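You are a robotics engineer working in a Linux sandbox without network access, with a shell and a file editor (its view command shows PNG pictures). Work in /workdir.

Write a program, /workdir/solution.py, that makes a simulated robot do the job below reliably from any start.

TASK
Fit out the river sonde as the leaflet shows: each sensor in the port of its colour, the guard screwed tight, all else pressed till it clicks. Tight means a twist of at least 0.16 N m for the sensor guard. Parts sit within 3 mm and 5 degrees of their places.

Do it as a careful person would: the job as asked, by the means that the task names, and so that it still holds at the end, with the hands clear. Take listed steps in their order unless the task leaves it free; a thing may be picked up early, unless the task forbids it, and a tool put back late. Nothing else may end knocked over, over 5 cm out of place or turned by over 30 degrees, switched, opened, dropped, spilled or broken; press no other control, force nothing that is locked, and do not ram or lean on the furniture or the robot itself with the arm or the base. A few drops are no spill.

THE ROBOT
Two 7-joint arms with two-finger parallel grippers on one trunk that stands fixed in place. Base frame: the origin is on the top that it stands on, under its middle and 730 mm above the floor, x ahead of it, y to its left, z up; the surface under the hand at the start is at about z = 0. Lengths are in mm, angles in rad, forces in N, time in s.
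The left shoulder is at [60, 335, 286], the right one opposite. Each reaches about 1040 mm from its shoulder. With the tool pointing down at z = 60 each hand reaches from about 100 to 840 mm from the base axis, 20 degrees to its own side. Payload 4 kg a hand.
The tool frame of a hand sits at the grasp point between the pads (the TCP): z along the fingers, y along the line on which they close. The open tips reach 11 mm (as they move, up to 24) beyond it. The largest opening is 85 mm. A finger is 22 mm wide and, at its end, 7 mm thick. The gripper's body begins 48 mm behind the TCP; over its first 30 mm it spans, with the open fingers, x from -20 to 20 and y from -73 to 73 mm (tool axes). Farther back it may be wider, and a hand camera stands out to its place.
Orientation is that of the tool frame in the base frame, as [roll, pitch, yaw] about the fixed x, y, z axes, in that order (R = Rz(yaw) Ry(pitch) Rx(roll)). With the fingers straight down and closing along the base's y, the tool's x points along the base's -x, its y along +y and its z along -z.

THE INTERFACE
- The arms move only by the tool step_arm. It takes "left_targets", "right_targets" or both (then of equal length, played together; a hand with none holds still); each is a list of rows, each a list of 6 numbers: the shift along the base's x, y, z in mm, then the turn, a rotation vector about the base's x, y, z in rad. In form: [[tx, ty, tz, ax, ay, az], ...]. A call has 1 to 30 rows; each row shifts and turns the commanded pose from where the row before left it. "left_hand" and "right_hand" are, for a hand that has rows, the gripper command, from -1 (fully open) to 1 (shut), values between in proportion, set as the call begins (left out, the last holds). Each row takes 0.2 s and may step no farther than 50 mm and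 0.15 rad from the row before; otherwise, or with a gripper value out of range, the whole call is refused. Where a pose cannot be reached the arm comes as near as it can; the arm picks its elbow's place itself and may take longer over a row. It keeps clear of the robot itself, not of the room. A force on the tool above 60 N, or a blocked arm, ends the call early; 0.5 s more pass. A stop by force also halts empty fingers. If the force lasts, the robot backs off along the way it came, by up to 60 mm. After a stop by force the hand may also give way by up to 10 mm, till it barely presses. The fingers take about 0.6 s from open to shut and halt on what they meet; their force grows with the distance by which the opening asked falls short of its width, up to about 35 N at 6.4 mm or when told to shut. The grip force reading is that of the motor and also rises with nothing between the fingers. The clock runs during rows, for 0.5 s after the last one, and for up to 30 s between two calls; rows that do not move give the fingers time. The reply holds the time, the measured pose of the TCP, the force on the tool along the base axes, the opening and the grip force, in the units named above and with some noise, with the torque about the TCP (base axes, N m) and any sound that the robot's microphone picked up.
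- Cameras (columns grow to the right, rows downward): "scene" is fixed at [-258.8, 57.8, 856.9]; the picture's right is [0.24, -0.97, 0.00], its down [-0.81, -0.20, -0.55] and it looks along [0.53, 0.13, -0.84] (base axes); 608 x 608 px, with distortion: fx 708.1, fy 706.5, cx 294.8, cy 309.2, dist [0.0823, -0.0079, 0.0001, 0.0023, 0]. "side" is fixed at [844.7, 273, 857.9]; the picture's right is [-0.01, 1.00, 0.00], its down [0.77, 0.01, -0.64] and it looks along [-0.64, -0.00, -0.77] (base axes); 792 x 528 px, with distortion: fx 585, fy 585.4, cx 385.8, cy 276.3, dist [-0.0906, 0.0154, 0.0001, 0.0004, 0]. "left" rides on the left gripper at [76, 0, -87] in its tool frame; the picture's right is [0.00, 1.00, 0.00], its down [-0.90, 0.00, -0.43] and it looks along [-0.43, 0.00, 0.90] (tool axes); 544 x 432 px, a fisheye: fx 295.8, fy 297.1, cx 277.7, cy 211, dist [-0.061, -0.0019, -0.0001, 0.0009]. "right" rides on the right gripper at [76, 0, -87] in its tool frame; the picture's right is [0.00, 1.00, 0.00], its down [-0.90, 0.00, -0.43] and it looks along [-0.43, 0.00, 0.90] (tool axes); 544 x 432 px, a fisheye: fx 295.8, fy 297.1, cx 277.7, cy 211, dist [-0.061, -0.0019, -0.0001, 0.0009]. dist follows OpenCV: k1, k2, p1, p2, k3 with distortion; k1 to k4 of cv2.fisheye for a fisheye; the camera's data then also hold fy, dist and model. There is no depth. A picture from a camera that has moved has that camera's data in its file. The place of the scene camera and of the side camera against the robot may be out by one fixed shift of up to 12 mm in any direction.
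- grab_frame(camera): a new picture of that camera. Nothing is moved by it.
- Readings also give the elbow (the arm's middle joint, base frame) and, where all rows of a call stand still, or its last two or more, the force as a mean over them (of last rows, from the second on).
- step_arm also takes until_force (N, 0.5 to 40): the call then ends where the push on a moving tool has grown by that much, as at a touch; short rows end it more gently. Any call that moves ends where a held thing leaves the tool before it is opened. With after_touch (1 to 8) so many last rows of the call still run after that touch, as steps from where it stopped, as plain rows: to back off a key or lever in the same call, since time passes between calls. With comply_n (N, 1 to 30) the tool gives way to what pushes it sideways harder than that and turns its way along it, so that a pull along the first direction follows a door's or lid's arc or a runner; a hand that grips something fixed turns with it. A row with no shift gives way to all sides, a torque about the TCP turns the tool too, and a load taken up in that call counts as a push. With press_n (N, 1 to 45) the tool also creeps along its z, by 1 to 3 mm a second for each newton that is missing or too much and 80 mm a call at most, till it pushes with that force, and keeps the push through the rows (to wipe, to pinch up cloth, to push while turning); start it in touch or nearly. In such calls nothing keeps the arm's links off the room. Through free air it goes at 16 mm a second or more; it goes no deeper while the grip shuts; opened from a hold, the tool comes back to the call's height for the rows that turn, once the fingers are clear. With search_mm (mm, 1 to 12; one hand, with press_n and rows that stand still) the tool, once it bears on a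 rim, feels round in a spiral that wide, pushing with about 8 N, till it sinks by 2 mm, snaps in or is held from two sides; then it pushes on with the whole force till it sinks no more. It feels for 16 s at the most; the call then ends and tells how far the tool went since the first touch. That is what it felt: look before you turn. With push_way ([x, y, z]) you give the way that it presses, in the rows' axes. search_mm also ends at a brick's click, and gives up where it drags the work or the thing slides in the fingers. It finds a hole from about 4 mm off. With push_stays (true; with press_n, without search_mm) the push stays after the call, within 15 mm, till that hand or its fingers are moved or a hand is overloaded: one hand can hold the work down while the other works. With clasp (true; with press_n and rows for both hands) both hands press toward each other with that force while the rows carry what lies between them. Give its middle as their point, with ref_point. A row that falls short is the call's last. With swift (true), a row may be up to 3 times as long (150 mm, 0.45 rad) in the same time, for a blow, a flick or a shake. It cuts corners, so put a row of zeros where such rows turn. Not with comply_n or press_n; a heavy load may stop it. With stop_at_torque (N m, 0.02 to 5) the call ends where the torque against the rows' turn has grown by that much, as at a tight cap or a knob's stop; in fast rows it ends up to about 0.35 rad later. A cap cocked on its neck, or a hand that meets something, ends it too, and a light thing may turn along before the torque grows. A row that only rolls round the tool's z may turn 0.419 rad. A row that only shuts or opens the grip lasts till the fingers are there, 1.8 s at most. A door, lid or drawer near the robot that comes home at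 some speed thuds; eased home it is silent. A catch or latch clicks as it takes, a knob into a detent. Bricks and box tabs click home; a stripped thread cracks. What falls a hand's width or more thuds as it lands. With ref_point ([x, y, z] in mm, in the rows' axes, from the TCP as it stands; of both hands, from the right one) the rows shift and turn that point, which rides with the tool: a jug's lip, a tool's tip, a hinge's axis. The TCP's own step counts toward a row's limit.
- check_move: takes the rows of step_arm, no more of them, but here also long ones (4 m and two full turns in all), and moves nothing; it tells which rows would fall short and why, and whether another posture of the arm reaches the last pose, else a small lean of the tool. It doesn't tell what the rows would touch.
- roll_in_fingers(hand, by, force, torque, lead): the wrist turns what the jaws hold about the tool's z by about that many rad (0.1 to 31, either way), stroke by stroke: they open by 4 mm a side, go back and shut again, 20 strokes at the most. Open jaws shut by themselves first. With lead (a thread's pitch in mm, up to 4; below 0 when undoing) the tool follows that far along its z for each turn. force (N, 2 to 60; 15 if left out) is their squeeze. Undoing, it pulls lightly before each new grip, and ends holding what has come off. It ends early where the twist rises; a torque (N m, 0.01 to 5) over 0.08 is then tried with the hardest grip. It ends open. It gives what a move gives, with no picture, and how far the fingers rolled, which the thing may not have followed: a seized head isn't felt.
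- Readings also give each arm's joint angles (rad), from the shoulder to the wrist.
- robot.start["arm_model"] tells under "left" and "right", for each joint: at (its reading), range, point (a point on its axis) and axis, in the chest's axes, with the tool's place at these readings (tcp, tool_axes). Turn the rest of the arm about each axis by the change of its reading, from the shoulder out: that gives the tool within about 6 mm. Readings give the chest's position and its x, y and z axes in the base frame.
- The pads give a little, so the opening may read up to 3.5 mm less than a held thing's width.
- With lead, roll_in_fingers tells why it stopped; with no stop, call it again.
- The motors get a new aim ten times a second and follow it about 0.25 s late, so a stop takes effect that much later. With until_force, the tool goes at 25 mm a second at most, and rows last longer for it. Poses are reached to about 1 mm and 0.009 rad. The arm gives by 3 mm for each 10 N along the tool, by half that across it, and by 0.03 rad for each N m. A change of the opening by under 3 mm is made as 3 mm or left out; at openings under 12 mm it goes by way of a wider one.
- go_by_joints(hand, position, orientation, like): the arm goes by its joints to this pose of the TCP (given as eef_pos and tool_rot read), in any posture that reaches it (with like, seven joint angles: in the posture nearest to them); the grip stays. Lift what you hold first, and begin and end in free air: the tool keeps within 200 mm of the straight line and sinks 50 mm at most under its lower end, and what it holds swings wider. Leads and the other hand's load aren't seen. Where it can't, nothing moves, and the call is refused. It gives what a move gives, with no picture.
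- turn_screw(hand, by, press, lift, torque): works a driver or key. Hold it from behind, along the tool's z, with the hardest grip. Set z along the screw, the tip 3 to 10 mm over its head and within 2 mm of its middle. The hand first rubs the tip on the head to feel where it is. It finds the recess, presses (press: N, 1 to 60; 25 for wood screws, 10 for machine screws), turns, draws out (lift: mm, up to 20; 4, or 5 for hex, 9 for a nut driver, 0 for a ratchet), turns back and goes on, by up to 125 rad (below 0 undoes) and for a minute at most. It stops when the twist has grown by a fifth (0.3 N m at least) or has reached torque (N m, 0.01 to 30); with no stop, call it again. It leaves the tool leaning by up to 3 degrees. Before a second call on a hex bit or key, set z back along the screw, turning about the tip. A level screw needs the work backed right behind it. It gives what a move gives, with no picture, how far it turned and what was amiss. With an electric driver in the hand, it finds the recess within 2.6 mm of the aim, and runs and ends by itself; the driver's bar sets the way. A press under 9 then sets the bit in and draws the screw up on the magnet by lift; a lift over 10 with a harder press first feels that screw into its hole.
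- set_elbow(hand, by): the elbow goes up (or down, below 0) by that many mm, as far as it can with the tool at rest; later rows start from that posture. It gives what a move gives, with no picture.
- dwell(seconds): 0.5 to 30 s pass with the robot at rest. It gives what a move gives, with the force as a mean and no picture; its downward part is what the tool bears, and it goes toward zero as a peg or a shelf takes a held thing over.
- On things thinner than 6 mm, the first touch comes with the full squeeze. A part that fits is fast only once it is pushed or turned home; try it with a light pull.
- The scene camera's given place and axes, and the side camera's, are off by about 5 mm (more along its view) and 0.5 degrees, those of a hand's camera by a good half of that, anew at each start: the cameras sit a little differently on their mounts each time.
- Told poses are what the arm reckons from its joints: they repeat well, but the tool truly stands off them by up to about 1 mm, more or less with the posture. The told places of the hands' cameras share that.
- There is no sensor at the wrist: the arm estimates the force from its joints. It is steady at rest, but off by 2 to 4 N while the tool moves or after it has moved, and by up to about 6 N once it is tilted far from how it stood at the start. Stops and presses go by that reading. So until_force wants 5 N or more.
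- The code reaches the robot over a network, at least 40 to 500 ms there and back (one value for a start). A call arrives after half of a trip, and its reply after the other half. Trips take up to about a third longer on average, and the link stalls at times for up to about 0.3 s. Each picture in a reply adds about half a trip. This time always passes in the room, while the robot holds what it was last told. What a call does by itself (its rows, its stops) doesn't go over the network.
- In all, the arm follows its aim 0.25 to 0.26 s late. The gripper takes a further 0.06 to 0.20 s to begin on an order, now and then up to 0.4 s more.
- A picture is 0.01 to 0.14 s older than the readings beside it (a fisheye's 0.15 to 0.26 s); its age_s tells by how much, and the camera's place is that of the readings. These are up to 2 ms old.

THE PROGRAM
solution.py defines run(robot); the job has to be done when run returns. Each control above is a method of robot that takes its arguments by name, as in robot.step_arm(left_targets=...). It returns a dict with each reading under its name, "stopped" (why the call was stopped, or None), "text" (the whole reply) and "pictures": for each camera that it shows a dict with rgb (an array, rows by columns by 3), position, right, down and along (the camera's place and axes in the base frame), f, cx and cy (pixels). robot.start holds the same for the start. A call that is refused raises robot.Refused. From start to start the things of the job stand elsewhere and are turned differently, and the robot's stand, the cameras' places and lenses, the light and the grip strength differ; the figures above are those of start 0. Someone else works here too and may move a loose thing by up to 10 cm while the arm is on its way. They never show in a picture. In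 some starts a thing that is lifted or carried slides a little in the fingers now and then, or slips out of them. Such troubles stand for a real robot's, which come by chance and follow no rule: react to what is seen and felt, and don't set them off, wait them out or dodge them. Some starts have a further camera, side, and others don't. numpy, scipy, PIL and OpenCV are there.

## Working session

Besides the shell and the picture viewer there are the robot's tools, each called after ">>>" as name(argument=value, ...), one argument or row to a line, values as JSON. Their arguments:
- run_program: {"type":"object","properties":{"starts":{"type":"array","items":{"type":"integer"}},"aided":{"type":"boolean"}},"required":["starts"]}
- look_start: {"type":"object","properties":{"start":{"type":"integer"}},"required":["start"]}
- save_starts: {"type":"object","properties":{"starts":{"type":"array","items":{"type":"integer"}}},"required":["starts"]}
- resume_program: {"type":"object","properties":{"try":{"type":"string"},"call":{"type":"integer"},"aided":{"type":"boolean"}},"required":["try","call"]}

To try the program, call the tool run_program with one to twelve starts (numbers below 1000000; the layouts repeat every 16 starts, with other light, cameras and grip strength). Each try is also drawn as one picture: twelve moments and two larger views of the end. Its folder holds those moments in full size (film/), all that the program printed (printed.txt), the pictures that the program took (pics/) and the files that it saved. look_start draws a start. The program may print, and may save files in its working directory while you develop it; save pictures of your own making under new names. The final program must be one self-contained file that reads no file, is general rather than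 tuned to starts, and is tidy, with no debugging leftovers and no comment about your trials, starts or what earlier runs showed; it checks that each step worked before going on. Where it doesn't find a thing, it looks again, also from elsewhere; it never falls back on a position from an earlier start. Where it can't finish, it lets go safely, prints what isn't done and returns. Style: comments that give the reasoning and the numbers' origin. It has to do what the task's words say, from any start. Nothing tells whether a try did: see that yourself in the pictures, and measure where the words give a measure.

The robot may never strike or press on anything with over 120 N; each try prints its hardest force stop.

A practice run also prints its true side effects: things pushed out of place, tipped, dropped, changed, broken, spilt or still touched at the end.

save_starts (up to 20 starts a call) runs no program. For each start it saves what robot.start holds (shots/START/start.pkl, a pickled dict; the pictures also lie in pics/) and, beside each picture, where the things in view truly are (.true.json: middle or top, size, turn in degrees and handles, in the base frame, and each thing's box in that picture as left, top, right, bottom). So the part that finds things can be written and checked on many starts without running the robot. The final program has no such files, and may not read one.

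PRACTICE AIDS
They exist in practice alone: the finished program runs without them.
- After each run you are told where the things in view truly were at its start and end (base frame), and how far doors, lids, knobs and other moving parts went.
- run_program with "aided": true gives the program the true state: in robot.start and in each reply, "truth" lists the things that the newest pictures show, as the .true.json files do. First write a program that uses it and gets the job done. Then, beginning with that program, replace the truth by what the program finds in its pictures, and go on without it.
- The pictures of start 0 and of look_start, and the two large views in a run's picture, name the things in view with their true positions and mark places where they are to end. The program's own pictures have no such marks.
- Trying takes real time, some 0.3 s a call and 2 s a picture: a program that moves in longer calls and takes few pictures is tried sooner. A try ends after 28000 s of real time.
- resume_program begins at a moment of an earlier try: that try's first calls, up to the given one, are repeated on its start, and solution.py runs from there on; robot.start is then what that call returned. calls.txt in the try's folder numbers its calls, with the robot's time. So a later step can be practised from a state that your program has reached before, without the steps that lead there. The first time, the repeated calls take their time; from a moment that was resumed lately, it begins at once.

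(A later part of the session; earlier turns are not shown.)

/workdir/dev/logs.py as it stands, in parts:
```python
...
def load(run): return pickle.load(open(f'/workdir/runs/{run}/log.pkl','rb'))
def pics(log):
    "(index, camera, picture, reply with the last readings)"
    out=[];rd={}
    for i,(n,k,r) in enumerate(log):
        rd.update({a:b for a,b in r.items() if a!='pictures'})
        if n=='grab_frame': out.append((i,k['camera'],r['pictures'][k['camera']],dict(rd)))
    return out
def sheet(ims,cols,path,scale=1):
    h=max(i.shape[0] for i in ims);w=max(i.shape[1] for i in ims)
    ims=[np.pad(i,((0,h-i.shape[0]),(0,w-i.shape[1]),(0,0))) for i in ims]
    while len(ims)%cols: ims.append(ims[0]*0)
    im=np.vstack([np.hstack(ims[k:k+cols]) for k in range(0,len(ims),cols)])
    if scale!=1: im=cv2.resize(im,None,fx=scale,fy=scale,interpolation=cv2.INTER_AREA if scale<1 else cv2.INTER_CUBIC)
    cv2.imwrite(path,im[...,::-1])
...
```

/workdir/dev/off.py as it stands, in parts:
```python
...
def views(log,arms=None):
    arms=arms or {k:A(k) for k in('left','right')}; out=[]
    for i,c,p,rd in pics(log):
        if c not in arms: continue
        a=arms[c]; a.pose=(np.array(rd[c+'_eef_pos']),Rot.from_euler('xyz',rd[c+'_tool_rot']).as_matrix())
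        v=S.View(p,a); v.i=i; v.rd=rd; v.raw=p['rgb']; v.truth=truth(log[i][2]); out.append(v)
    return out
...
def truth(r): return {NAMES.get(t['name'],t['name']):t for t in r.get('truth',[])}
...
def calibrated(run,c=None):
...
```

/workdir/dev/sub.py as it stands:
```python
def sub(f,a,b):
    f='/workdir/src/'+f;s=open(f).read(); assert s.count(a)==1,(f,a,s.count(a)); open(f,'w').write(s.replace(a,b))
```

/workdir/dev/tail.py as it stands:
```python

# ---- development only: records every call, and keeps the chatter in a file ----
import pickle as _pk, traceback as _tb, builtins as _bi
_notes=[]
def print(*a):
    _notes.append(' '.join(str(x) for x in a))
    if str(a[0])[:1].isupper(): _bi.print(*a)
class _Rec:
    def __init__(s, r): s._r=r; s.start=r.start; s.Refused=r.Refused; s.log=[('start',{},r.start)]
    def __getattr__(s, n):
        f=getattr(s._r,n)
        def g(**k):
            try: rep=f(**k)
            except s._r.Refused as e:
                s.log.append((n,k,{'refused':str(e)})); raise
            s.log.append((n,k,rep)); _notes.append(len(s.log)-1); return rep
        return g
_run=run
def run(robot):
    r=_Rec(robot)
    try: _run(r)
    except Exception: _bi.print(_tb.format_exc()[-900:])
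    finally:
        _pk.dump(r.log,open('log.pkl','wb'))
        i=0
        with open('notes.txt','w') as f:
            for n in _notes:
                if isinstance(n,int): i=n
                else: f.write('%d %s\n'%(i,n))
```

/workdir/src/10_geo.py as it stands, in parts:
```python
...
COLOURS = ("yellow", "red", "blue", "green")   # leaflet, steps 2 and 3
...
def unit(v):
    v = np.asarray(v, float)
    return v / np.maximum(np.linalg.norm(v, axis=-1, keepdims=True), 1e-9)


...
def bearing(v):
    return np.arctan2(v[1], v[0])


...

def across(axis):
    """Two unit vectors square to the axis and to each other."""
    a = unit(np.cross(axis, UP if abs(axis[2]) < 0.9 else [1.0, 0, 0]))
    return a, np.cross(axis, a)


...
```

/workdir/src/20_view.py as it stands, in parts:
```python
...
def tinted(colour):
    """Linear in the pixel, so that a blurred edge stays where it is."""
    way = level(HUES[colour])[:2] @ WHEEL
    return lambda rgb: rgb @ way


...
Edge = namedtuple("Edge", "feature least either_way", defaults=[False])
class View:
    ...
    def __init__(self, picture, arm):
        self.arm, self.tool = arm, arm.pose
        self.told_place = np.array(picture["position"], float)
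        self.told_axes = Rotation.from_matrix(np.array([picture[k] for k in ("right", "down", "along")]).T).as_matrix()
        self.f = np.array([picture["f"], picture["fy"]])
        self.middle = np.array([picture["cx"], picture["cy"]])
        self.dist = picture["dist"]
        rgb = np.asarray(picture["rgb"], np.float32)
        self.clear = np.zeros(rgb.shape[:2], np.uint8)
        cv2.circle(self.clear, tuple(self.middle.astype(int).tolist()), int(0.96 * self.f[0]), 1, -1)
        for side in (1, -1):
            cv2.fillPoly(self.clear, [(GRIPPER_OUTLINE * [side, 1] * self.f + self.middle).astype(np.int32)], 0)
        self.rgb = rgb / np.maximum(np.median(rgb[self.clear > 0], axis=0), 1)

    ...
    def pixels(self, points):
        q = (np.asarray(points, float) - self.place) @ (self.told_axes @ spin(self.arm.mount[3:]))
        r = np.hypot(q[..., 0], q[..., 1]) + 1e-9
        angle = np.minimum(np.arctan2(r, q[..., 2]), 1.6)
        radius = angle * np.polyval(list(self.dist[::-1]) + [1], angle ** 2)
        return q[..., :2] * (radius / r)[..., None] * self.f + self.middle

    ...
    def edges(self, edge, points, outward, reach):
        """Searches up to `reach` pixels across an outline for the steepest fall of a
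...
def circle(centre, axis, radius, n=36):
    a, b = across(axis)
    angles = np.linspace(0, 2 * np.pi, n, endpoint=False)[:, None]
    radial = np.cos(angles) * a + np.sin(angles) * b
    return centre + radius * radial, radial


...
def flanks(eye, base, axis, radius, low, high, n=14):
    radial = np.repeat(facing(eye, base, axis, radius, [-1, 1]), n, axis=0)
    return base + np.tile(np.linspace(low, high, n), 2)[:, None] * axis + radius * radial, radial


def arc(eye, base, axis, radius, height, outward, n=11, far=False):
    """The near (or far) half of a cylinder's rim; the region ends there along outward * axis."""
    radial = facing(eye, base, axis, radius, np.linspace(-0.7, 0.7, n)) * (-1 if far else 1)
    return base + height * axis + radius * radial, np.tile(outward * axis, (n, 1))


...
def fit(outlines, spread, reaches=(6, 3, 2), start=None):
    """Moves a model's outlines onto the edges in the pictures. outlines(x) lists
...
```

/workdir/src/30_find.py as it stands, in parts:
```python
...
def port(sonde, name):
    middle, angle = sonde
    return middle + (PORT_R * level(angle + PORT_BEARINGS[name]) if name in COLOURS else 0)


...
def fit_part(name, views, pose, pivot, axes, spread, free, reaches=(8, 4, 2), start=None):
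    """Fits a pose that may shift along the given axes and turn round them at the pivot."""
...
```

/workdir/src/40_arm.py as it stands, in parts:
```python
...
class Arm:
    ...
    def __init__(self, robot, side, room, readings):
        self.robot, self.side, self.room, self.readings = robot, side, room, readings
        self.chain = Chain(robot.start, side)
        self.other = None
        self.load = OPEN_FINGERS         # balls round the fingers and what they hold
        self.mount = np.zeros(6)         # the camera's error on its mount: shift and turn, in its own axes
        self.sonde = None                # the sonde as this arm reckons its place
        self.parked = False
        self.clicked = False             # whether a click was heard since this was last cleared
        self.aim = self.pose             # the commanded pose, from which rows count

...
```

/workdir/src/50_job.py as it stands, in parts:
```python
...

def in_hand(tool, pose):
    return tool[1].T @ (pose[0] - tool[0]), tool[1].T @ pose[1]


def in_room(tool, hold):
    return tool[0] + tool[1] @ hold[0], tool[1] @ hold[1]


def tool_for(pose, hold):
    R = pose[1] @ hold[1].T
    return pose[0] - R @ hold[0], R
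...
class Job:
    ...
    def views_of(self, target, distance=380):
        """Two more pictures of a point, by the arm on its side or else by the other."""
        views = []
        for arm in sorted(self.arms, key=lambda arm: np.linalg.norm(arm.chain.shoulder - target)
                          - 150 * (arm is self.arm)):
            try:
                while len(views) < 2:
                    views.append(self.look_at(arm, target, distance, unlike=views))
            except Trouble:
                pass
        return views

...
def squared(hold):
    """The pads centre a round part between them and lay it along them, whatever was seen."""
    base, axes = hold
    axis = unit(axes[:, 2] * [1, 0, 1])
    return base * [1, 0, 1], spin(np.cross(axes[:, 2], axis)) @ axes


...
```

View /workdir/dev/o.png

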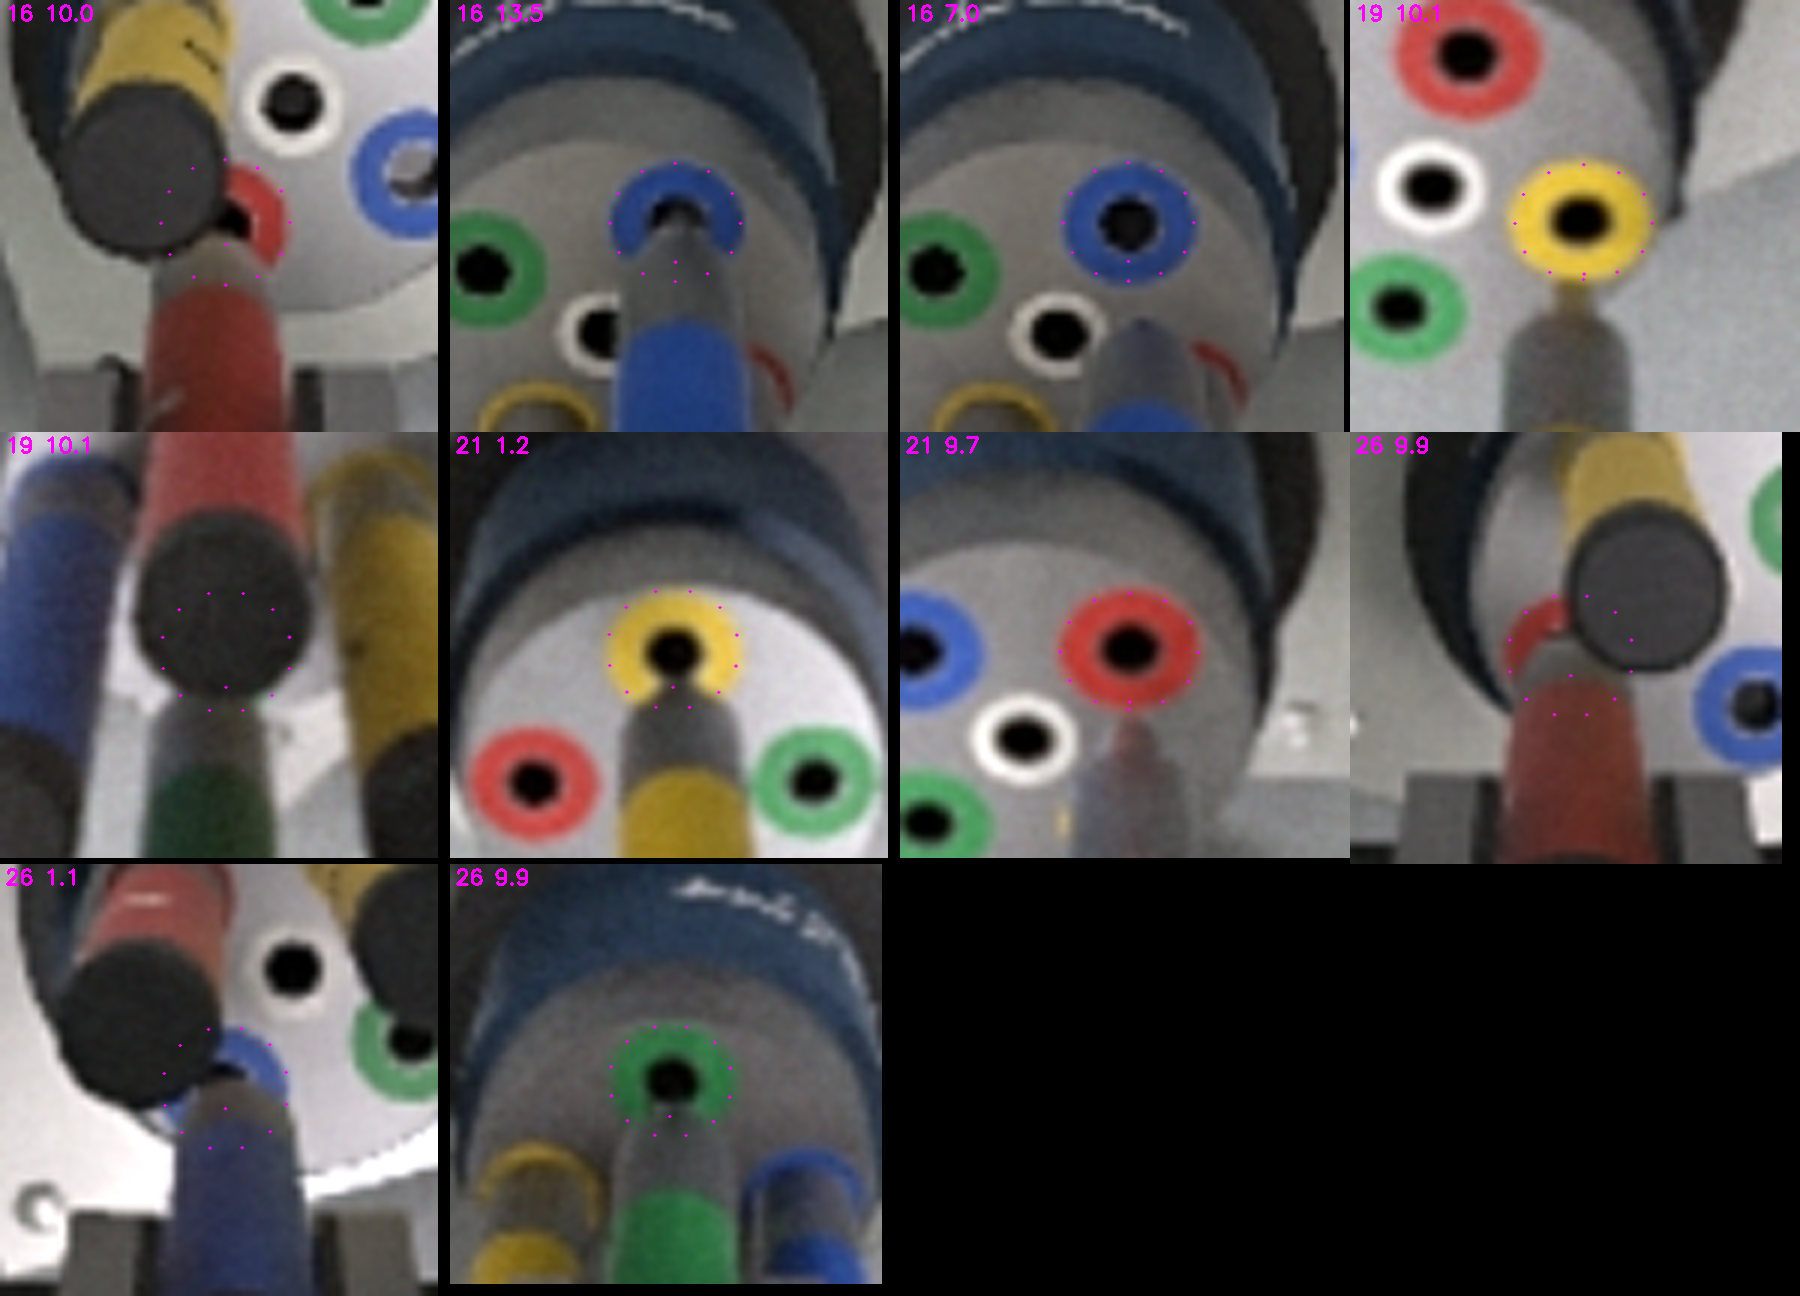

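```bash
cd /workdir/dev; cat > eps.py <<'E'
from off import *
import pickle,os
def episodes2(run):
    "dicts: name, pre (hover, close), g, held views, touch"
    log=load(run);V=calibrated(run);by={v.i:v for v in V}
    L=[l.split() for l in open(f'/workdir/runs/{run}/notes.txt')];out=[]
    for k,l in enumerate(L):
        if l[1]=='close' and k+1<len(L) and L[k+1][1]!='Trouble:' or l[1]=='close' and k+1<len(L) and 'way' in L[k+1]:
            j=V.index(by[int(l[0])]);e=dict(run=run,name=l[2],pre=V[j-1:j+1],g=V[j+1],held=[V[j+2]],touch=None,log=log)
            for m in L[k+1:k+4]:
                if m[1]=='hold': e['held'].append(by[int(m[0])])
                if m[1]=='touch': e['touch']=float(m[3]);e['itouch']=int(m[0])
            out.append(e)
    return out
def all_eps(tag):
    out=[]
    for f in sorted(glob.glob(f'/workdir/runs/{tag}*/notes.txt')):
        if 'close' in open(f).read(): out+=episodes2(f.split('/')[-2])
    return out
E
cat > t12.py <<'E'
from eps import *
I=np.eye(3);E=1e-3
def off(v,e,P,N,way,reach=6):
    "mm along `way` by which the outline has to move"
    px,w,ok=v.edges(e,P,N,reach);g=((px-v.pixels(P))*w).sum(1)
    sc=((v.pixels(P+.1*way)-v.pixels(P))*w).sum(1)*10
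    return float(np.median((g/sc)[ok])) if ok.sum()>2 else np.nan
for e in all_eps('014'):
    name=e['name']
    if name not in S.COLOURS or e['touch'] is None: continue
    t=e['pre'][1].truth[name];p=np.r_[t['centre'][:2],7]
    pose=S.fit_part(name,[e['pre'][1]],(p,I),p,I,[4,4,E,E,E,E],False,(5,3,2))[1]
    hold=S.squared(S.in_hand(e['g'].tool,pose));row=[]
    for v in [e['g']]+e['held']:
        b,R=S.in_room(v.tool,hold);ax=R[:,2];X=S.unit(np.cross(v.tool[1][:,1],-ax));Y=v.tool[1][:,1];sl=S.Edge(S.tinted(name),.015)
        rod=(v.place,b,ax,6.)
        P,N=S.flanks(*rod,32,45);
        y=(off(v,sl,P[:14],N[:14],Y,3)+off(v,sl,P[14:],N[14:],Y,3))/2
        row.append('[%4.1f %4.1f %4.1f y%4.1f]'%(off(v,S.Edge(S.light,.03,True),*S.arc(*rod,80,1,far=True),X),off(v,sl,*S.arc(*rod,74.7,1),X),off(v,sl,*S.arc(*rod,30 if v is e['g'] else 28,-1),X),y))
    v=e['held'][-1];s=v.arm.sonde
    def ol(x): return [(v,S.Edge(S.tinted(c),.02),*S.circle(S.port(s,c)+v.tool[1][:,0]*[1,1,0]*x[0]+v.tool[1][:,1]*x[1],S.UP,7,16)) for c in S.COLOURS[S.COLOURS.index(name):]]
    x,sh=S.fit(ol,[1,1],(2,2))
    print(e['run'][-2:],name[:3],v.arm.side[0],'%2.0f'%np.degrees(np.arccos(-v.tool[1][2,2])),*row,'port %4.1f %4.1f'%tuple(x),'%.1f'%sh,e['touch'])
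E
time python3 t12.py
```

```text
16 yel r  0 [ 0.5  0.2  0.5 y 0.2] [ 0.2 -0.2 -0.5 y 0.0] [ 0.4 -0.0 -0.3 y 0.7] [ 0.4  0.0 -0.3 y 0.3] port -0.1 -0.1 1.0 1.3
16 red r 15 [ 0.2 -0.3  0.1 y-0.0] [-0.1 -0.5 -0.5 y 0.2] [-1.7 -1.7 -2.2 y-1.0] [-1.7 -1.7 -2.3 y-0.9] port -0.6 -0.4 0.8 10.0
16 blu r  0 [ 0.1 -0.2  0.0 y-0.5] [ 0.4 -0.1 -0.3 y-0.6] [ 2.4  1.9  1.3 y 0.4] [-1.0  2.6  1.9 y 0.7] port -0.2  0.2 0.9 13.5
17 yel r 14 [ 0.4  0.2  0.2 y 0.2] [ 0.2  0.0 -0.7 y 0.0] [ 0.4  0.3 -0.4 y 0.3] [ 0.5  0.4 -0.3 y 0.8] port  0.1  0.1 1.0 1.5
17 red r  0 [ 0.3 -0.0 -0.0 y 0.4] [ 0.3 -0.0 -0.6 y 0.6] [ 0.6  0.2 -0.3 y 0.3] [-2.9  0.9  0.5 y 0.3] port -0.1  0.1 0.9 2.4
17 blu r  0 [ 0.0 -0.6 -0.4 y 0.5] [ 0.2 -0.3 -0.5 y-0.0] [-0.4 -0.4 -0.6 y-0.5] [ 0.7  0.3  0.0 y-0.2] port -0.1  0.2 0.9 1.4
17 gre r  0 [-0.1 -0.6 -0.1 y-0.3] [-0.6 -1.2 -1.3 y-0.2] [-0.6 -1.1 -1.2 y 0.9] [-0.3 -0.9 -1.4 y 0.9] port -0.1 -0.0 0.4 1.9
18 yel r 15 [ 1.1  0.3  0.2 y nan] [ 0.3 -0.3 -0.9 y-0.2] [ 0.4 -0.3 -0.9 y-1.3] [ 0.4 -0.0 -1.0 y nan] port  0.4  0.2 1.0 1.3
18 red r  0 [ 1.3  0.6  0.4 y-0.7] [ 1.0  0.8  0.4 y-0.3] [ 1.3  0.8  0.3 y-0.7] [ nan  0.5  0.4 y-0.7] port  0.2  0.1 0.9 1.7
18 blu r  0 [ 0.9  0.1  0.1 y-0.5] [ 0.3 -0.6 -0.6 y-0.6] [ 0.4 -0.5 -0.9 y 0.7] [ 0.0 -0.8 -1.2 y 0.5] port -0.3  0.2 0.9 1.4
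19 yel r 15 [-0.1 -0.7 -0.1 y nan] [ 0.8  0.2 -0.1 y-0.4] [-0.8 -0.7 -1.5 y-1.3] [-0.7 -0.8 -1.3 y nan] port  0.2 -0.3 1.0 10.1
19 red r  0 [-0.1 -0.7 -0.5 y-0.5] [ 0.3 -0.1 -0.5 y-0.9] [ 0.1 -0.1 -0.7 y-1.1] [-0.4 -0.2 -0.6 y-1.1] port  0.0 -0.4 1.0 1.4
19 blu r  0 [ 0.6  0.4 -0.0 y-0.6] [ 0.9  0.6  0.1 y-0.9] [ 0.7  0.2 -0.1 y-0.0] [ 0.5  0.2 -0.1 y 0.1] port -0.0 -0.5 0.9 1.2
19 gre r  0 [ 0.8  0.5  0.3 y 0.0] [ 0.9  0.4  0.1 y-0.1] [-0.1 -0.4 -0.8 y nan] [-0.0 -0.4 -0.8 y-0.9] port  0.0  0.0 0.0 10.1
20 yel r  0 [ 0.1 -0.2 -0.0 y 0.5] [ 0.0 -0.4 -0.8 y 0.6] [ 1.0  0.6  0.4 y 0.6] [ 0.6  0.7  0.2 y 0.2] port -0.0 -0.1 0.7 1.5
20 red r  0 [ 0.3 -0.1  0.2 y 0.6] [ 0.8  0.3 -0.2 y 0.8] [ 0.0 -0.3 -0.9 y 0.8] [-2.5 -0.6 -1.2 y 0.8] port -0.1  0.2 0.9 1.5
20 blu r  0 [ 0.2  0.1  0.3 y 0.4] [-0.4 -0.5 -0.9 y 0.6] [-0.3 -0.6 -0.8 y-0.2] [-0.3 -0.7 -0.9 y 0.0] port -0.1  0.2 0.9 1.1
20 gre r  0 [ 0.5  0.2  0.2 y 0.8] [ 1.1  0.5  0.3 y 1.3] [ 0.9  0.6  0.2 y 1.0] [ 0.9  0.6 -0.4 y 0.8] port -0.2 -0.2 0.1 1.6
21 yel r  1 [ 0.6  0.4 -0.4 y 0.6] [ 0.8  0.5 -0.7 y 0.6] [ 0.5  0.1 -1.0 y 1.0] [ 0.3  0.1 -1.2 y 1.0] port -0.7  0.1 0.7 1.2
21 red r 15 [ 0.6  0.6 -0.0 y 0.9] [ 0.9  1.0 -0.5 y 1.0] [-1.2 -0.8 -2.3 y 0.2] [-1.2 -1.3 -2.3 y 0.3] port -0.1  0.0 1.0 9.7
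21 blu r  0 [ 0.5  0.5 -0.2 y 1.3] [ 0.2  0.5 -1.0 y nan] [ 0.2 -0.0 -0.8 y-0.1] [-1.2  0.2 -0.7 y-0.0] port -0.7  0.3 0.9 1.0
23 yel l  0 [ 0.2 -0.2 -0.5 y nan] [ 0.1 -0.2 -0.8 y-0.2] [ 0.3  0.0 -0.5 y 0.3] [ 0.4  0.1 -0.4 y 0.4] port -0.1  0.1 1.0 1.3
23 red l  0 [ 0.3 -0.1  0.1 y-0.2] [ 1.6  1.0  0.3 y-0.0] [ 1.4  0.8  0.2 y-0.0] [ 1.6  1.0 -3.4 y-0.0] port -0.2 -0.0 0.7 2.3
23 blu l  1 [ 0.6  0.3  0.4 y-0.4] [ 1.0  0.7  0.0 y-0.6] [ 0.8  0.5  0.0 y-0.3] [-0.1  0.0 -0.8 y-0.7] port -0.2 -0.4 0.2 1.0
23 gre l  0 [ 0.3  0.1 -0.1 y-0.7] [ 0.2  0.0 -0.5 y-0.4] [ 0.4  0.0 -0.4 y 0.2] [ 0.2 -0.2 -0.6 y 0.3] port -0.2  0.2 0.8 1.2
25 yel r 15 [ 0.7 -0.2  0.0 y nan] [ 0.8  0.2 -0.3 y-0.1] [ 0.6 -0.1 -0.5 y-0.5] [ 0.8 -0.1 -0.8 y-0.5] port -0.1  0.0 1.0 1.5
25 red r  0 [ 0.3 -0.6 -0.5 y 0.1] [ 0.9  0.1 -0.3 y-0.1] [ 0.6  0.3 -0.1 y 0.6] [ 0.8 -0.1 -2.3 y 0.6] port  0.0  0.5 0.7 1.4
25 blu r  0 [ 0.7 -0.2 -0.5 y 0.2] [ 0.8 -0.1 -0.4 y-0.2] [-0.8  0.0 -0.1 y-0.2] [ 0.9  0.3 -0.3 y-0.1] port -0.1  0.2 0.2 1.3
26 yel r  1 [ 0.5  0.1  0.1 y-0.3] [ 0.5  0.2 -0.2 y-0.4] [ 0.9  0.6  0.3 y 0.5] [ 0.5  0.3  0.1 y 0.3] port -0.4 -0.5 0.7 1.1
26 red r 15 [ 0.4  0.0  0.1 y-0.1] [ 0.1 -0.1 -0.3 y-0.2] [ 2.0  1.9  1.5 y 0.4] [ 1.8  1.6  1.4 y 0.3] port -0.3 -0.3 0.8 9.9
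26 blu r 15 [ 0.1 -0.2 -0.1 y 0.1] [ 0.0 -0.1 -0.3 y 0.0] [ 0.9  0.6  0.3 y 0.5] [ 0.8  0.5  0.3 y 0.6] port -0.4 -0.2 0.6 1.1
26 gre l  1 [ 0.3 -0.2 -0.1 y-0.2] [ 0.0  nan -0.7 y-0.0] [ 0.7  0.4  0.0 y 0.2] [ 0.7  0.5  0.3 y 0.5] port  0.0  0.3 0.8 9.9
27 yel r 15 [ 0.5  0.3  0.5 y nan] [-0.3 -0.6 -0.8 y-0.1] [-0.2 -0.2 -0.4 y 0.8] [ 0.4 -0.3 -0.5 y 0.2] port  0.0 -0.1 1.0 1.6
27 red r  0 [ 0.2 -0.4 -0.2 y 0.0] [ 0.2 -0.1 -0.3 y-0.0] [ 0.5 -0.2 -0.3 y 0.3] [-1.6 -0.2 -0.3 y 0.3] port -0.1  0.1 0.9 1.4
27 blu r  1 [ 0.7  0.1  0.4 y 0.3] [ 0.4 -0.2 -0.2 y 0.2] [ 1.3  0.6  0.7 y-0.5] [ 0.8  0.5  0.4 y-0.7] port  0.1  0.0 0.9 2.1
real	0m25.023s
user	0m23.536s
sys	0m1.660s
```

```bash
cd /workdir/dev; python3 - <<'E'
from eps import *
E=episodes2('014_start16')+episodes2('014_start26')[1:2]
ims=[]
for e in E[1:]:
    for v in [e['g']]+e['held']:
        p,R=S.in_hand(v.tool,(v.told_place,v.told_axes))
        print(e['name'],v.i,p,np.degrees(Rot.from_matrix(R).as_rotvec()),'heading %.0f'%np.degrees(S.bearing(v.tool[1][:,0])),e['log'][v.i][2].keys() if 0 else '')
        ims.append(cv2.resize(v.raw[170:330,222:334],None,fx=3,fy=3,interpolation=cv2.INTER_CUBIC))
print(e['log'][v.i][2].keys(), {k:x for k,x in e['log'][v.i][2]['pictures'][v.arm.side].items() if k!='rgb'})
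sheet(ims,4,'o.png')
E
```

```text
red 94 [ 77.08   0.52 -86.28] [-19.99 -19.9   88.48] heading 50 
red 97 [ 76.85   0.57 -86.24] [-20.04 -19.89  88.48] heading 50 
red 102 [ 75.7   -0.56 -86.86] [-20.04 -20.04  88.43] heading -150 
red 108 [ 75.67  -0.44 -86.76] [-19.96 -20.06  88.33] heading -151 
blue 134 [ 75.34  -0.25 -86.52] [-19.98 -20.07  88.38] heading -150 
blue 137 [ 75.47  -0.29 -86.42] [-19.95 -20.06  88.37] heading -150 
blue 141 [ 76.09   0.59 -86.45] [-20.03 -19.97  88.41] heading 120 
blue 147 [ 76.11   1.04 -86.55] [-20.   -19.99  88.41] heading 120 
red 95 [ 75.27  -0.04 -86.56] [-20.06 -19.88  88.34] heading 46 
red 98 [ 75.31   0.22 -86.96] [-19.94 -19.98  88.3 ] heading 46 
red 102 [ 77.08   0.82 -86.07] [-20.01 -20.04  88.35] heading -75 
red 108 [ 76.88   0.69 -86.45] [-19.94 -19.94  88.41] heading -75 
dict_keys(['stopped', 'text', 'taken', 'truth', 'pictures']) {'position': array([290.6,  96.7, 276.3]), 'right': array([-0.97, -0.26, -0.01]), 'down': array([-0.26,  0.95,  0.18]), 'along': array([-0.04,  0.18, -0.98]), 'f': 295.8, 'cx': 277.7, 'cy': 211.0, 'fy': 297.1, 'dist': array([-0.06, -0.  , -0.  ,  0.  ]), 'model': 'fisheye', 'age_s': 0.17}
```

View /workdir/dev/o.png

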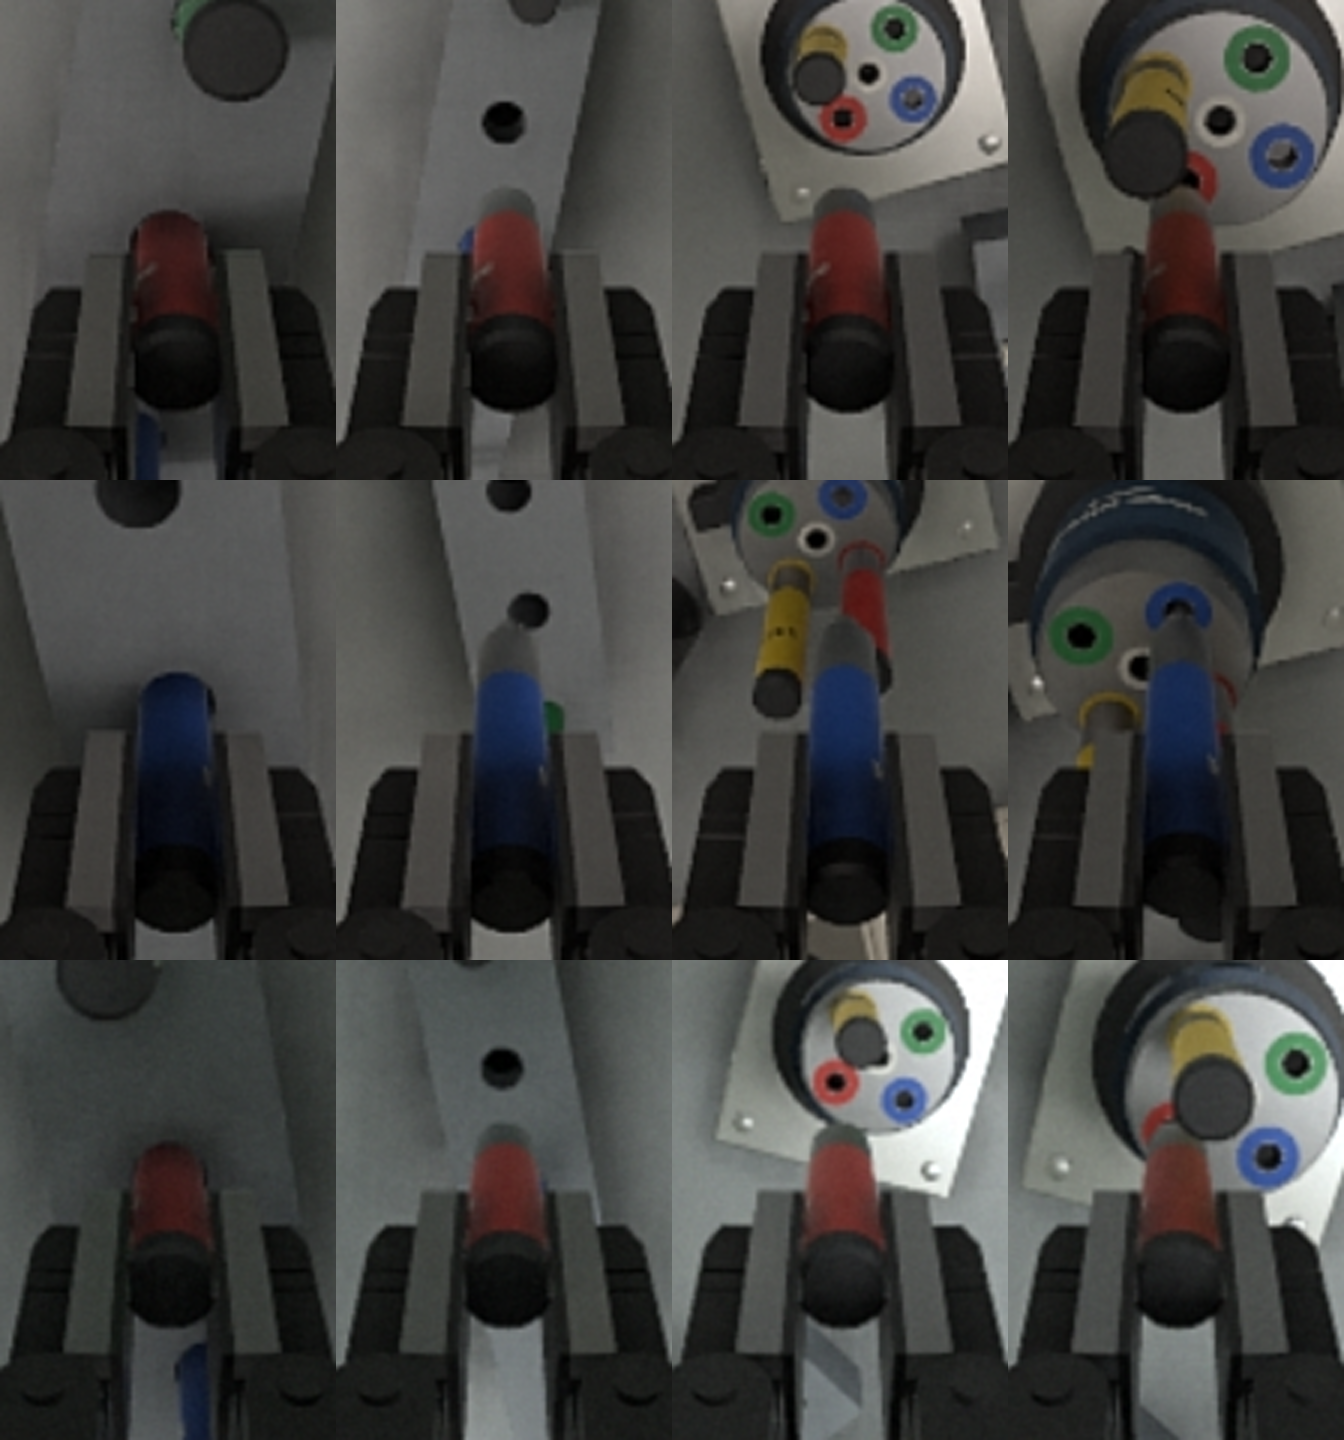

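```bash
cd /workdir/dev; python3 - <<'E'
from off import *
for n in (16,17,19,23,26,27):
    V=views(load(f'014_start{n}'))
    for side in('left','right'):
        W=[v for v in V if v.arm.side==side]
        if len(W)<10: continue
        A=np.vstack([np.hstack([v.tool[1],np.eye(3)]) for v in W]);b=np.concatenate([v.told_place-v.tool[0] for v in W])
        x=np.linalg.lstsq(A,b,rcond=1e-2)[0];r=(b-A@x).reshape(-1,3)
        rot=np.array([np.degrees(Rot.from_matrix(v.tool[1].T@v.told_axes).as_rotvec()) for v in W])
        print(n,side,len(W),'cam',x[:3],'base offset',x[3:],'resid',r.std(0),'rot',rot.mean(0),rot.std(0))
V=views(load('014_start26'))
for v in V[10:40]: print(v.i,v.arm.side[0],v.tool[0],v.told_place-v.tool[0]-v.tool[1]@[76,0,-87])
E
```

```text
16 right 27 cam [ 76.34   0.   -86.55] base offset [ 0.82  0.13 -0.1 ] resid [0.13 0.14 0.14] rot [-20.   -19.98  88.39] [0.04 0.06 0.04]
17 right 39 cam [ 76.37  -0.04 -86.93] base offset [ 0.54 -0.47 -0.44] resid [0.16 0.15 0.17] rot [-19.98 -20.02  88.35] [0.08 0.07 0.04]
19 right 41 cam [ 76.33   0.04 -86.69] base offset [-0.79  0.59 -0.26] resid [0.15 0.15 0.16] rot [-19.96 -19.98  88.37] [0.05 0.05 0.03]
23 left 39 cam [ 76.34  -0.   -86.75] base offset [0.01 0.3  0.3 ] resid [0.13 0.14 0.17] rot [-20.03 -20.    88.4 ] [0.06 0.07 0.03]
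26 left 17 cam [ 76.35   0.04 -86.67] base offset [-0.4  -0.03  0.63] resid [0.1  0.19 0.18] rot [-19.95 -20.    88.37] [0.04 0.05 0.05]
26 right 45 cam [ 76.33  -0.06 -86.75] base offset [-0.46 -0.79 -0.32] resid [0.17 0.16 0.14] rot [-19.98 -19.97  88.38] [0.04 0.04 0.04]
27 right 39 cam [ 76.32  -0.   -86.61] base offset [ 0.27 -0.83 -0.2 ] resid [0.16 0.18 0.17] rot [-19.94 -19.99  88.37] [0.06 0.06 0.04]
49 r [281.8 313.7 168.1] [-0.43 -0.36 -0.5 ]
52 r [282.3 314.7 126. ] [-0.34 -0.48 -0.4 ]
62 r [280.9 315.   88.3] [-0.18 -0.56 -0.75]
65 r [281.2 314.4 207.7] [-0.08 -0.36 -0.55]
69 r [279.9 119.7 251.3] [-0.15 -0.71 -0.7 ]
75 r [279.8 118.1 174.4] [-0.04 -0.66 -0.33]
84 r [322.1 373.3 167. ] [-0.45 -0.74 -0.47]
87 r [320.5 376.2 124.9] [ 0.08 -0.82 -0.42]
95 r [319.7 376.6  86.5] [-0.43 -0.4  -0.62]
98 r [319.7 376.6 206.3] [-0.3  -0.63 -0.22]
102 r [279.4 145.8 250.1] [-0.47 -1.45 -0.62]
108 r [278.2 147.5 173.1] [-0.4  -1.13 -0.31]
122 r [299.9 340.6 166.7] [-0.17 -0.24 -0.51]
125 r [299.2 343.2 124.3] [ 0.06 -0.6  -0.56]
135 r [298.  343.3  86.6] [-0.33 -0.6  -0.42]
138 r [298.  343.  206.8] [-0.33 -0.6  -0.42]
142 r [252.  141.7 250. ] [-0.26 -0.95 -0.64]
148 r [251.5 141.6 172.8] [-0.16 -0.8  -0.56]
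161 l [352.5 412.9 168.1] [ 0.   -0.25 -0.02]
164 l [351.  416.6 126.1] [-0.14  0.22  0.03]
171 l [351.6 416.7  87.8] [-0.05  0.03  0.2 ]
174 l [351.3 416.9 207.8] [-0.14 -0.08  0.48]
179 l [254.6 116.1 250.4] [-0.6  -0.02  0.39]
185 l [255.1 115.8 173.8] [-0.9  -0.02  0.29]
201 r [260.1 278.3 193.9] [-0.25 -0.79 -0.92]
204 r [264.2 278.6 151.8] [-0.08 -1.08 -0.32]
214 r [262.8 280.4 115.1] [-0.29 -0.76 -0.85]
217 r [262.  279.9 234.5] [-0.09 -0.86 -0.65]
221 r [270.5 127.7 277.4] [-0.31 -0.49 -0.57]
227 r [268.7 129.1 201.8] [-0.06 -0.39 -0.48]
```

```bash
cd /workdir/dev; python3 - <<'E'
from sub import sub
sub('20_view.py','''        self.arm, self.tool = arm, arm.pose
        self.told_place = np.array(picture["position"], float)
        self.told_axes = Rotation.from_matrix(np.array([picture[k] for k in ("right", "down", "along")]).T).as_matrix()
''','''        # The picture's own place wanders by a millimetre against the tool's, so
        # the camera is taken to ride rigidly on the tool as that is read.
        self.arm, self.tool = arm, arm.pose
        self.told_place, self.told_axes = in_room(self.tool, arm.camera)
''')
sub('40_arm.py','''        self.mount = np.zeros(6)  ''','''        told = robot.start["pictures"][side]
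        axes = Rotation.from_matrix(np.array([told[k] for k in ("right", "down", "along")]).T).as_matrix()
        self.camera = in_hand(self.pose, (told["position"], axes))
        self.mount = np.zeros(6)  ''')
sub('50_job.py','''def in_hand(tool, pose):
    return tool[1].T @ (pose[0] - tool[0]), tool[1].T @ pose[1]


def in_room(tool, hold):
    return tool[0] + tool[1] @ hold[0], tool[1] @ hold[1]


''','')
sub('10_geo.py','''def across(axis):''','''def in_hand(tool, pose):
    """A pose (place, axes) as seen in the tool's axes."""
    return tool[1].T @ (pose[0] - tool[0]), tool[1].T @ pose[1]


def in_room(tool, hold):
    return tool[0] + tool[1] @ hold[0], tool[1] @ hold[1]


def across(axis):''')
s=open('off.py').read()
s=s.replace('''    for i,c,p,rd in pics(log):
        if c not in arms: continue
''','''    st=log[0][2]
    for c,a in arms.items():
        t=st['pictures'][c];a.camera=S.in_hand((np.array(st[c+'_eef_pos']),Rot.from_euler('xyz',st[c+'_tool_rot']).as_matrix()),(t['position'],Rot.from_matrix(np.array([t[k] for k in ("right","down","along")]).T).as_matrix()))
    for i,c,p,rd in pics(log):
        if c not in arms: continue
''')
open('off.py','w').write(s)
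E
./build.sh dev/tail.py; python3 t12.py; python3 - <<'E'
from off import *
for n in (16,17,18,19,20,21,23,25,26,27):
    V=calibrated(f'014_start{n}')
    print(n,[(a.sonde[0],round(np.degrees(a.sonde[1]),1)) for a in {v.arm for v in V}])
E
```

```text
16 yel r  0 [ 0.3 -0.1  0.5 y-0.3] [ 0.2 -0.0 -0.3 y-0.3] [ 0.2 -0.1 -0.3 y-0.2] [ 0.2 -0.1 -0.3 y-0.2] port -0.2 -0.1 1.0 1.3
16 red r 15 [-0.1 -0.4 -0.1 y-0.5] [-0.1 -0.4 -0.5 y-0.4] [-0.2 -0.3 -0.5 y-0.3] [-0.2 -0.4 -0.5 y-0.2] port -0.5  0.1 0.8 10.0
16 blu r  0 [-0.1 -0.2  0.1 y 0.0] [-0.1 -0.4 -0.6 y 0.0] [ 1.4  0.9  0.6 y-0.2] [ 2.2  1.9  1.2 y-0.3] port -0.2 -0.0 0.9 13.5
17 yel r 14 [-0.1 -0.3  0.2 y nan] [-0.2 -0.3 -0.8 y-0.1] [-0.2 -0.4 -0.8 y-0.1] [ 0.1 -0.3 -0.8 y-0.1] port  0.2  0.1 1.0 1.5
17 red r  0 [ 0.3 -0.2 -0.1 y 0.0] [ 0.3 -0.2 -0.6 y 0.1] [ 0.3 -0.2 -0.5 y-0.0] [-2.9  0.7  0.3 y-0.1] port -0.0  0.4 0.9 2.4
17 blu r  0 [ 0.4 -0.1  0.2 y-0.2] [ 0.4 -0.1 -0.3 y-0.2] [-0.1 -0.1 -0.3 y-0.2] [ 0.3 -0.1 -0.3 y-0.1] port -0.4  0.1 0.9 1.4
17 gre r  0 [-0.5 -1.0 -0.3 y 0.2] [-0.5 -1.0 -1.0 y 0.1] [-0.5 -1.0 -1.1 y 0.2] [-0.4 -0.9 -1.3 y 0.1] port  0.1  0.0 0.4 1.9
18 yel r 15 [ 0.3 -0.4 -0.2 y nan] [ 0.3 -0.3 -0.9 y-0.5] [ 0.3 -0.3 -0.9 y-0.5] [ 0.3 -0.1 -0.9 y-0.4] port  0.4  0.1 1.0 1.3
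18 red r  0 [ 0.7  0.0 -0.3 y-0.4] [ 0.4  0.1 -0.3 y-0.3] [ 0.7 -0.0 -0.3 y-0.5] [ nan -0.1 -0.2 y-0.4] port  0.2 -0.0 0.9 1.7
18 blu r  0 [ 0.8 -0.0 -0.0 y-0.3] [ 0.8 -0.0 -0.3 y-0.4] [ 0.7 -0.0 -0.2 y-0.3] [ 0.1 -0.0 -0.2 y-0.5] port  0.1  0.0 0.9 1.4
19 yel r 15 [ 0.4 -0.1  0.1 y nan] [ 0.3 -0.1 -0.3 y 0.1] [ 0.1 -0.0 -0.4 y 0.0] [ 0.1 -0.1 -0.5 y 0.0] port -0.0 -0.1 1.0 10.1
19 red r  0 [ 0.2 -0.4 -0.0 y-0.1] [ 0.3 -0.3 -0.7 y-0.1] [ 0.2 -0.1 -0.6 y-0.1] [-0.2 -0.3 -0.7 y-0.2] port -0.4 -0.5 1.0 1.4
19 blu r  0 [ 0.5  0.2  0.0 y 0.0] [ 0.6  0.1 -0.3 y-0.0] [ 0.5  0.1 -0.2 y-0.2] [ 0.2  0.0 -0.2 y-0.1] port  0.2 -0.4 0.9 1.2
19 gre r  0 [ 0.5 -0.1 -0.2 y-0.5] [ 0.4 -0.0 -0.3 y-0.4] [ 0.4 -0.1 -0.1 y-0.3] [ 0.5 -0.0 -0.6 y 0.0] port  0.0  0.0 0.0 10.1
20 yel r  0 [ 0.0 -0.3  0.0 y-0.1] [ 0.1 -0.4 -0.6 y-0.1] [-0.1 -0.2 -0.6 y 0.0] [-0.2 -0.2 -0.6 y 0.2] port -0.1  0.3 0.7 1.5
20 red r  0 [ 0.2 -0.1  0.1 y-0.1] [ 0.2 -0.1 -0.5 y 0.0] [ 0.2 -0.1 -0.5 y-0.0] [-1.8 -0.2 -0.5 y-0.0] port -0.0  0.0 0.9 1.5
20 blu r  0 [ 0.0 -0.1 -0.2 y-0.1] [ 0.0 -0.4 -0.5 y-0.1] [ 0.0 -0.2 -0.5 y-0.1] [ 0.0 -0.3 -0.6 y-0.0] port -0.2  0.2 0.9 1.1
20 gre r  0 [ 0.6  0.2  0.5 y-0.0] [ 0.7  0.4  0.0 y 0.2] [ 0.7  0.4  0.1 y 0.2] [ 0.7  0.3 -0.3 y 0.1] port -0.2 -0.3 0.1 1.6
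21 yel r  1 [ 0.8  0.5 -0.1 y 0.5] [ 0.9  0.5 -0.5 y 0.6] [ 0.8  0.3 -0.5 y 0.7] [ 0.8  0.4 -0.4 y 0.7] port -0.2  0.5 0.7 1.2
21 red r 15 [ 0.2  0.1 -0.2 y 0.5] [ 0.2  0.1 -0.9 y 0.5] [ 0.1  0.4 -0.8 y 0.5] [ 0.2  0.1 -0.9 y 0.5] port -0.3  0.1 1.0 9.7
21 blu r  0 [ 0.9  0.8  0.4 y 0.7] [ 0.9  0.7 -0.2 y 0.6] [ 0.9  0.6 -0.2 y 0.6] [-0.4  0.7 -0.3 y 0.7] port -0.3  0.2 0.9 1.0
23 yel l  0 [ 0.1 -0.3  nan y nan] [-0.0 -0.3 -0.8 y-0.0] [-0.0 -0.3 -0.8 y-0.1] [-0.0 -0.3 -0.7 y-0.1] port -0.1 -0.3 1.0 1.3
23 red l  0 [ 0.3 -0.0  0.2 y-0.1] [ 1.4  0.9  0.2 y-0.1] [ 1.4  0.9  0.2 y-0.1] [ 1.4  0.9 -3.3 y-0.2] port -0.0 -0.2 0.7 2.3
23 blu l  1 [ 0.4  0.0  0.2 y-0.3] [ 0.4  0.1 -0.4 y-0.3] [ 0.3  0.1 -0.4 y-0.1] [ 0.3  0.0 -0.5 y-0.2] port  0.3 -0.3 0.2 1.0
23 gre l  0 [ 0.3  0.1  0.0 y-0.1] [ 0.3 -0.0 -0.4 y-0.0] [ 0.4 -0.0 -0.4 y-0.1] [ 0.4  0.1 -0.4 y-0.1] port -0.0 -0.2 0.8 1.2
25 yel r 15 [ 0.7 -0.2  0.4 y nan] [ 0.6 -0.1 -0.5 y-0.3] [ 0.4 -0.2 -0.6 y-0.2] [ 0.7 -0.1 -0.7 y-0.1] port  0.0 -0.1 1.0 1.5
25 red r  0 [ 0.7 -0.1  0.0 y-0.0] [ 0.9  0.1 -0.2 y-0.1] [ 0.6 -0.0 -0.3 y 0.0] [ 0.9 -0.0 -2.2 y 0.1] port -0.1  0.1 0.7 1.4
25 blu r  0 [ 0.6 -0.0 -0.4 y 0.0] [ 0.6 -0.2 -0.3 y 0.0] [-0.2 -0.2 -0.3 y 0.1] [ 0.4 -0.1 -0.7 y-0.1] port -0.2 -0.4 0.2 1.3
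26 yel r  1 [ 0.3  0.1 -0.2 y-0.1] [ 0.2 -0.0 -0.5 y-0.2] [ 0.2 -0.1 -0.4 y-0.1] [ 0.2  0.0 -0.3 y-0.2] port -0.1 -0.1 0.7 1.1
26 red r 15 [ 0.3 -0.0 -0.0 y-0.3] [ 0.3 -0.0 -0.3 y-0.3] [ 0.2 -0.0 -0.2 y-0.3] [ 0.2 -0.2 -0.3 y-0.3] port -0.2 -0.3 0.8 9.9
26 blu r 15 [ 0.2 -0.1 -0.1 y 0.0] [ 0.1  0.0 -0.3 y-0.0] [ 0.1 -0.1 -0.4 y-0.2] [ 0.1 -0.1 -0.4 y-0.1] port -0.1 -0.0 0.6 1.1
26 gre l  1 [ 0.3 -0.3 -0.1 y-0.4] [ 0.3 -0.2 -0.6 y-0.4] [ 0.4 -0.1 -0.5 y-0.3] [ 0.3 -0.3 -0.4 y-0.3] port -0.1 -0.1 0.8 9.9
27 yel r 15 [-0.4 -0.6 -0.1 y nan] [-0.3 -0.6 -0.7 y-0.1] [-0.7 -0.6 -0.7 y-0.0] [-0.3 -0.6 -0.7 y-0.0] port -0.2  0.1 1.0 1.6
27 red r  0 [ 0.4 -0.1 -0.1 y-0.3] [ 0.2 -0.1 -0.3 y-0.1] [ 0.5 -0.1 -0.2 y-0.2] [-1.7 -0.1 -0.2 y-0.2] port -0.3  0.0 0.9 1.4
27 blu r  1 [ 0.8  0.2  0.3 y 0.0] [ 0.8  0.2  0.1 y 0.0] [ 0.9  0.2  0.2 y-0.1] [ 0.6  0.2  0.3 y-0.1] port -0.1  0.2 0.9 2.1
16 [(array([282.71, 113.22,  83.93]), np.float64(-45.0)), (array([282.85, 113.37,  83.78]), np.float64(-44.9))]
17 [(array([269.94,  29.88,  83.78]), np.float64(0.2)), (array([269.92,  29.26,  83.6 ]), np.float64(0.1))]
18 [(array([219.99,  30.02,  83.81]), np.float64(0.1)), (array([219.91,  30.06,  83.71]), np.float64(-0.1))]
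19 [(array([ 219.39, -120.24,   84.06]), np.float64(-0.2)), (array([ 219.66, -119.73,   83.94]), np.float64(0.2))]
20 [(array([319.61,  80.81,  84.17]), np.float64(-0.1)), (array([320.08,  80.01,  83.81]), np.float64(0.3))]
21 [(array([220.23,  80.16,  83.63]), np.float64(0.3)), (array([219.97,  80.81,  84.02]), np.float64(0.3))]
23 [(array([321.06,  79.3 ,  83.95]), np.float64(-0.1)), (array([319.68,  79.84,  83.74]), np.float64(-0.2))]
25 [(array([220.52, -19.72,  83.78]), np.float64(0.1)), (array([219.86, -20.03,  83.58]), np.float64(0.0))]
26 [(array([269.66, 130.05,  83.83]), np.float64(-0.2)), (array([269.75, 129.88,  83.66]), np.float64(-0.1))]
27 [(array([269.87,  30.06,  83.55]), np.float64(-0.1)), (array([270.13,  30.19,  83.75]), np.float64(0.0))]
```

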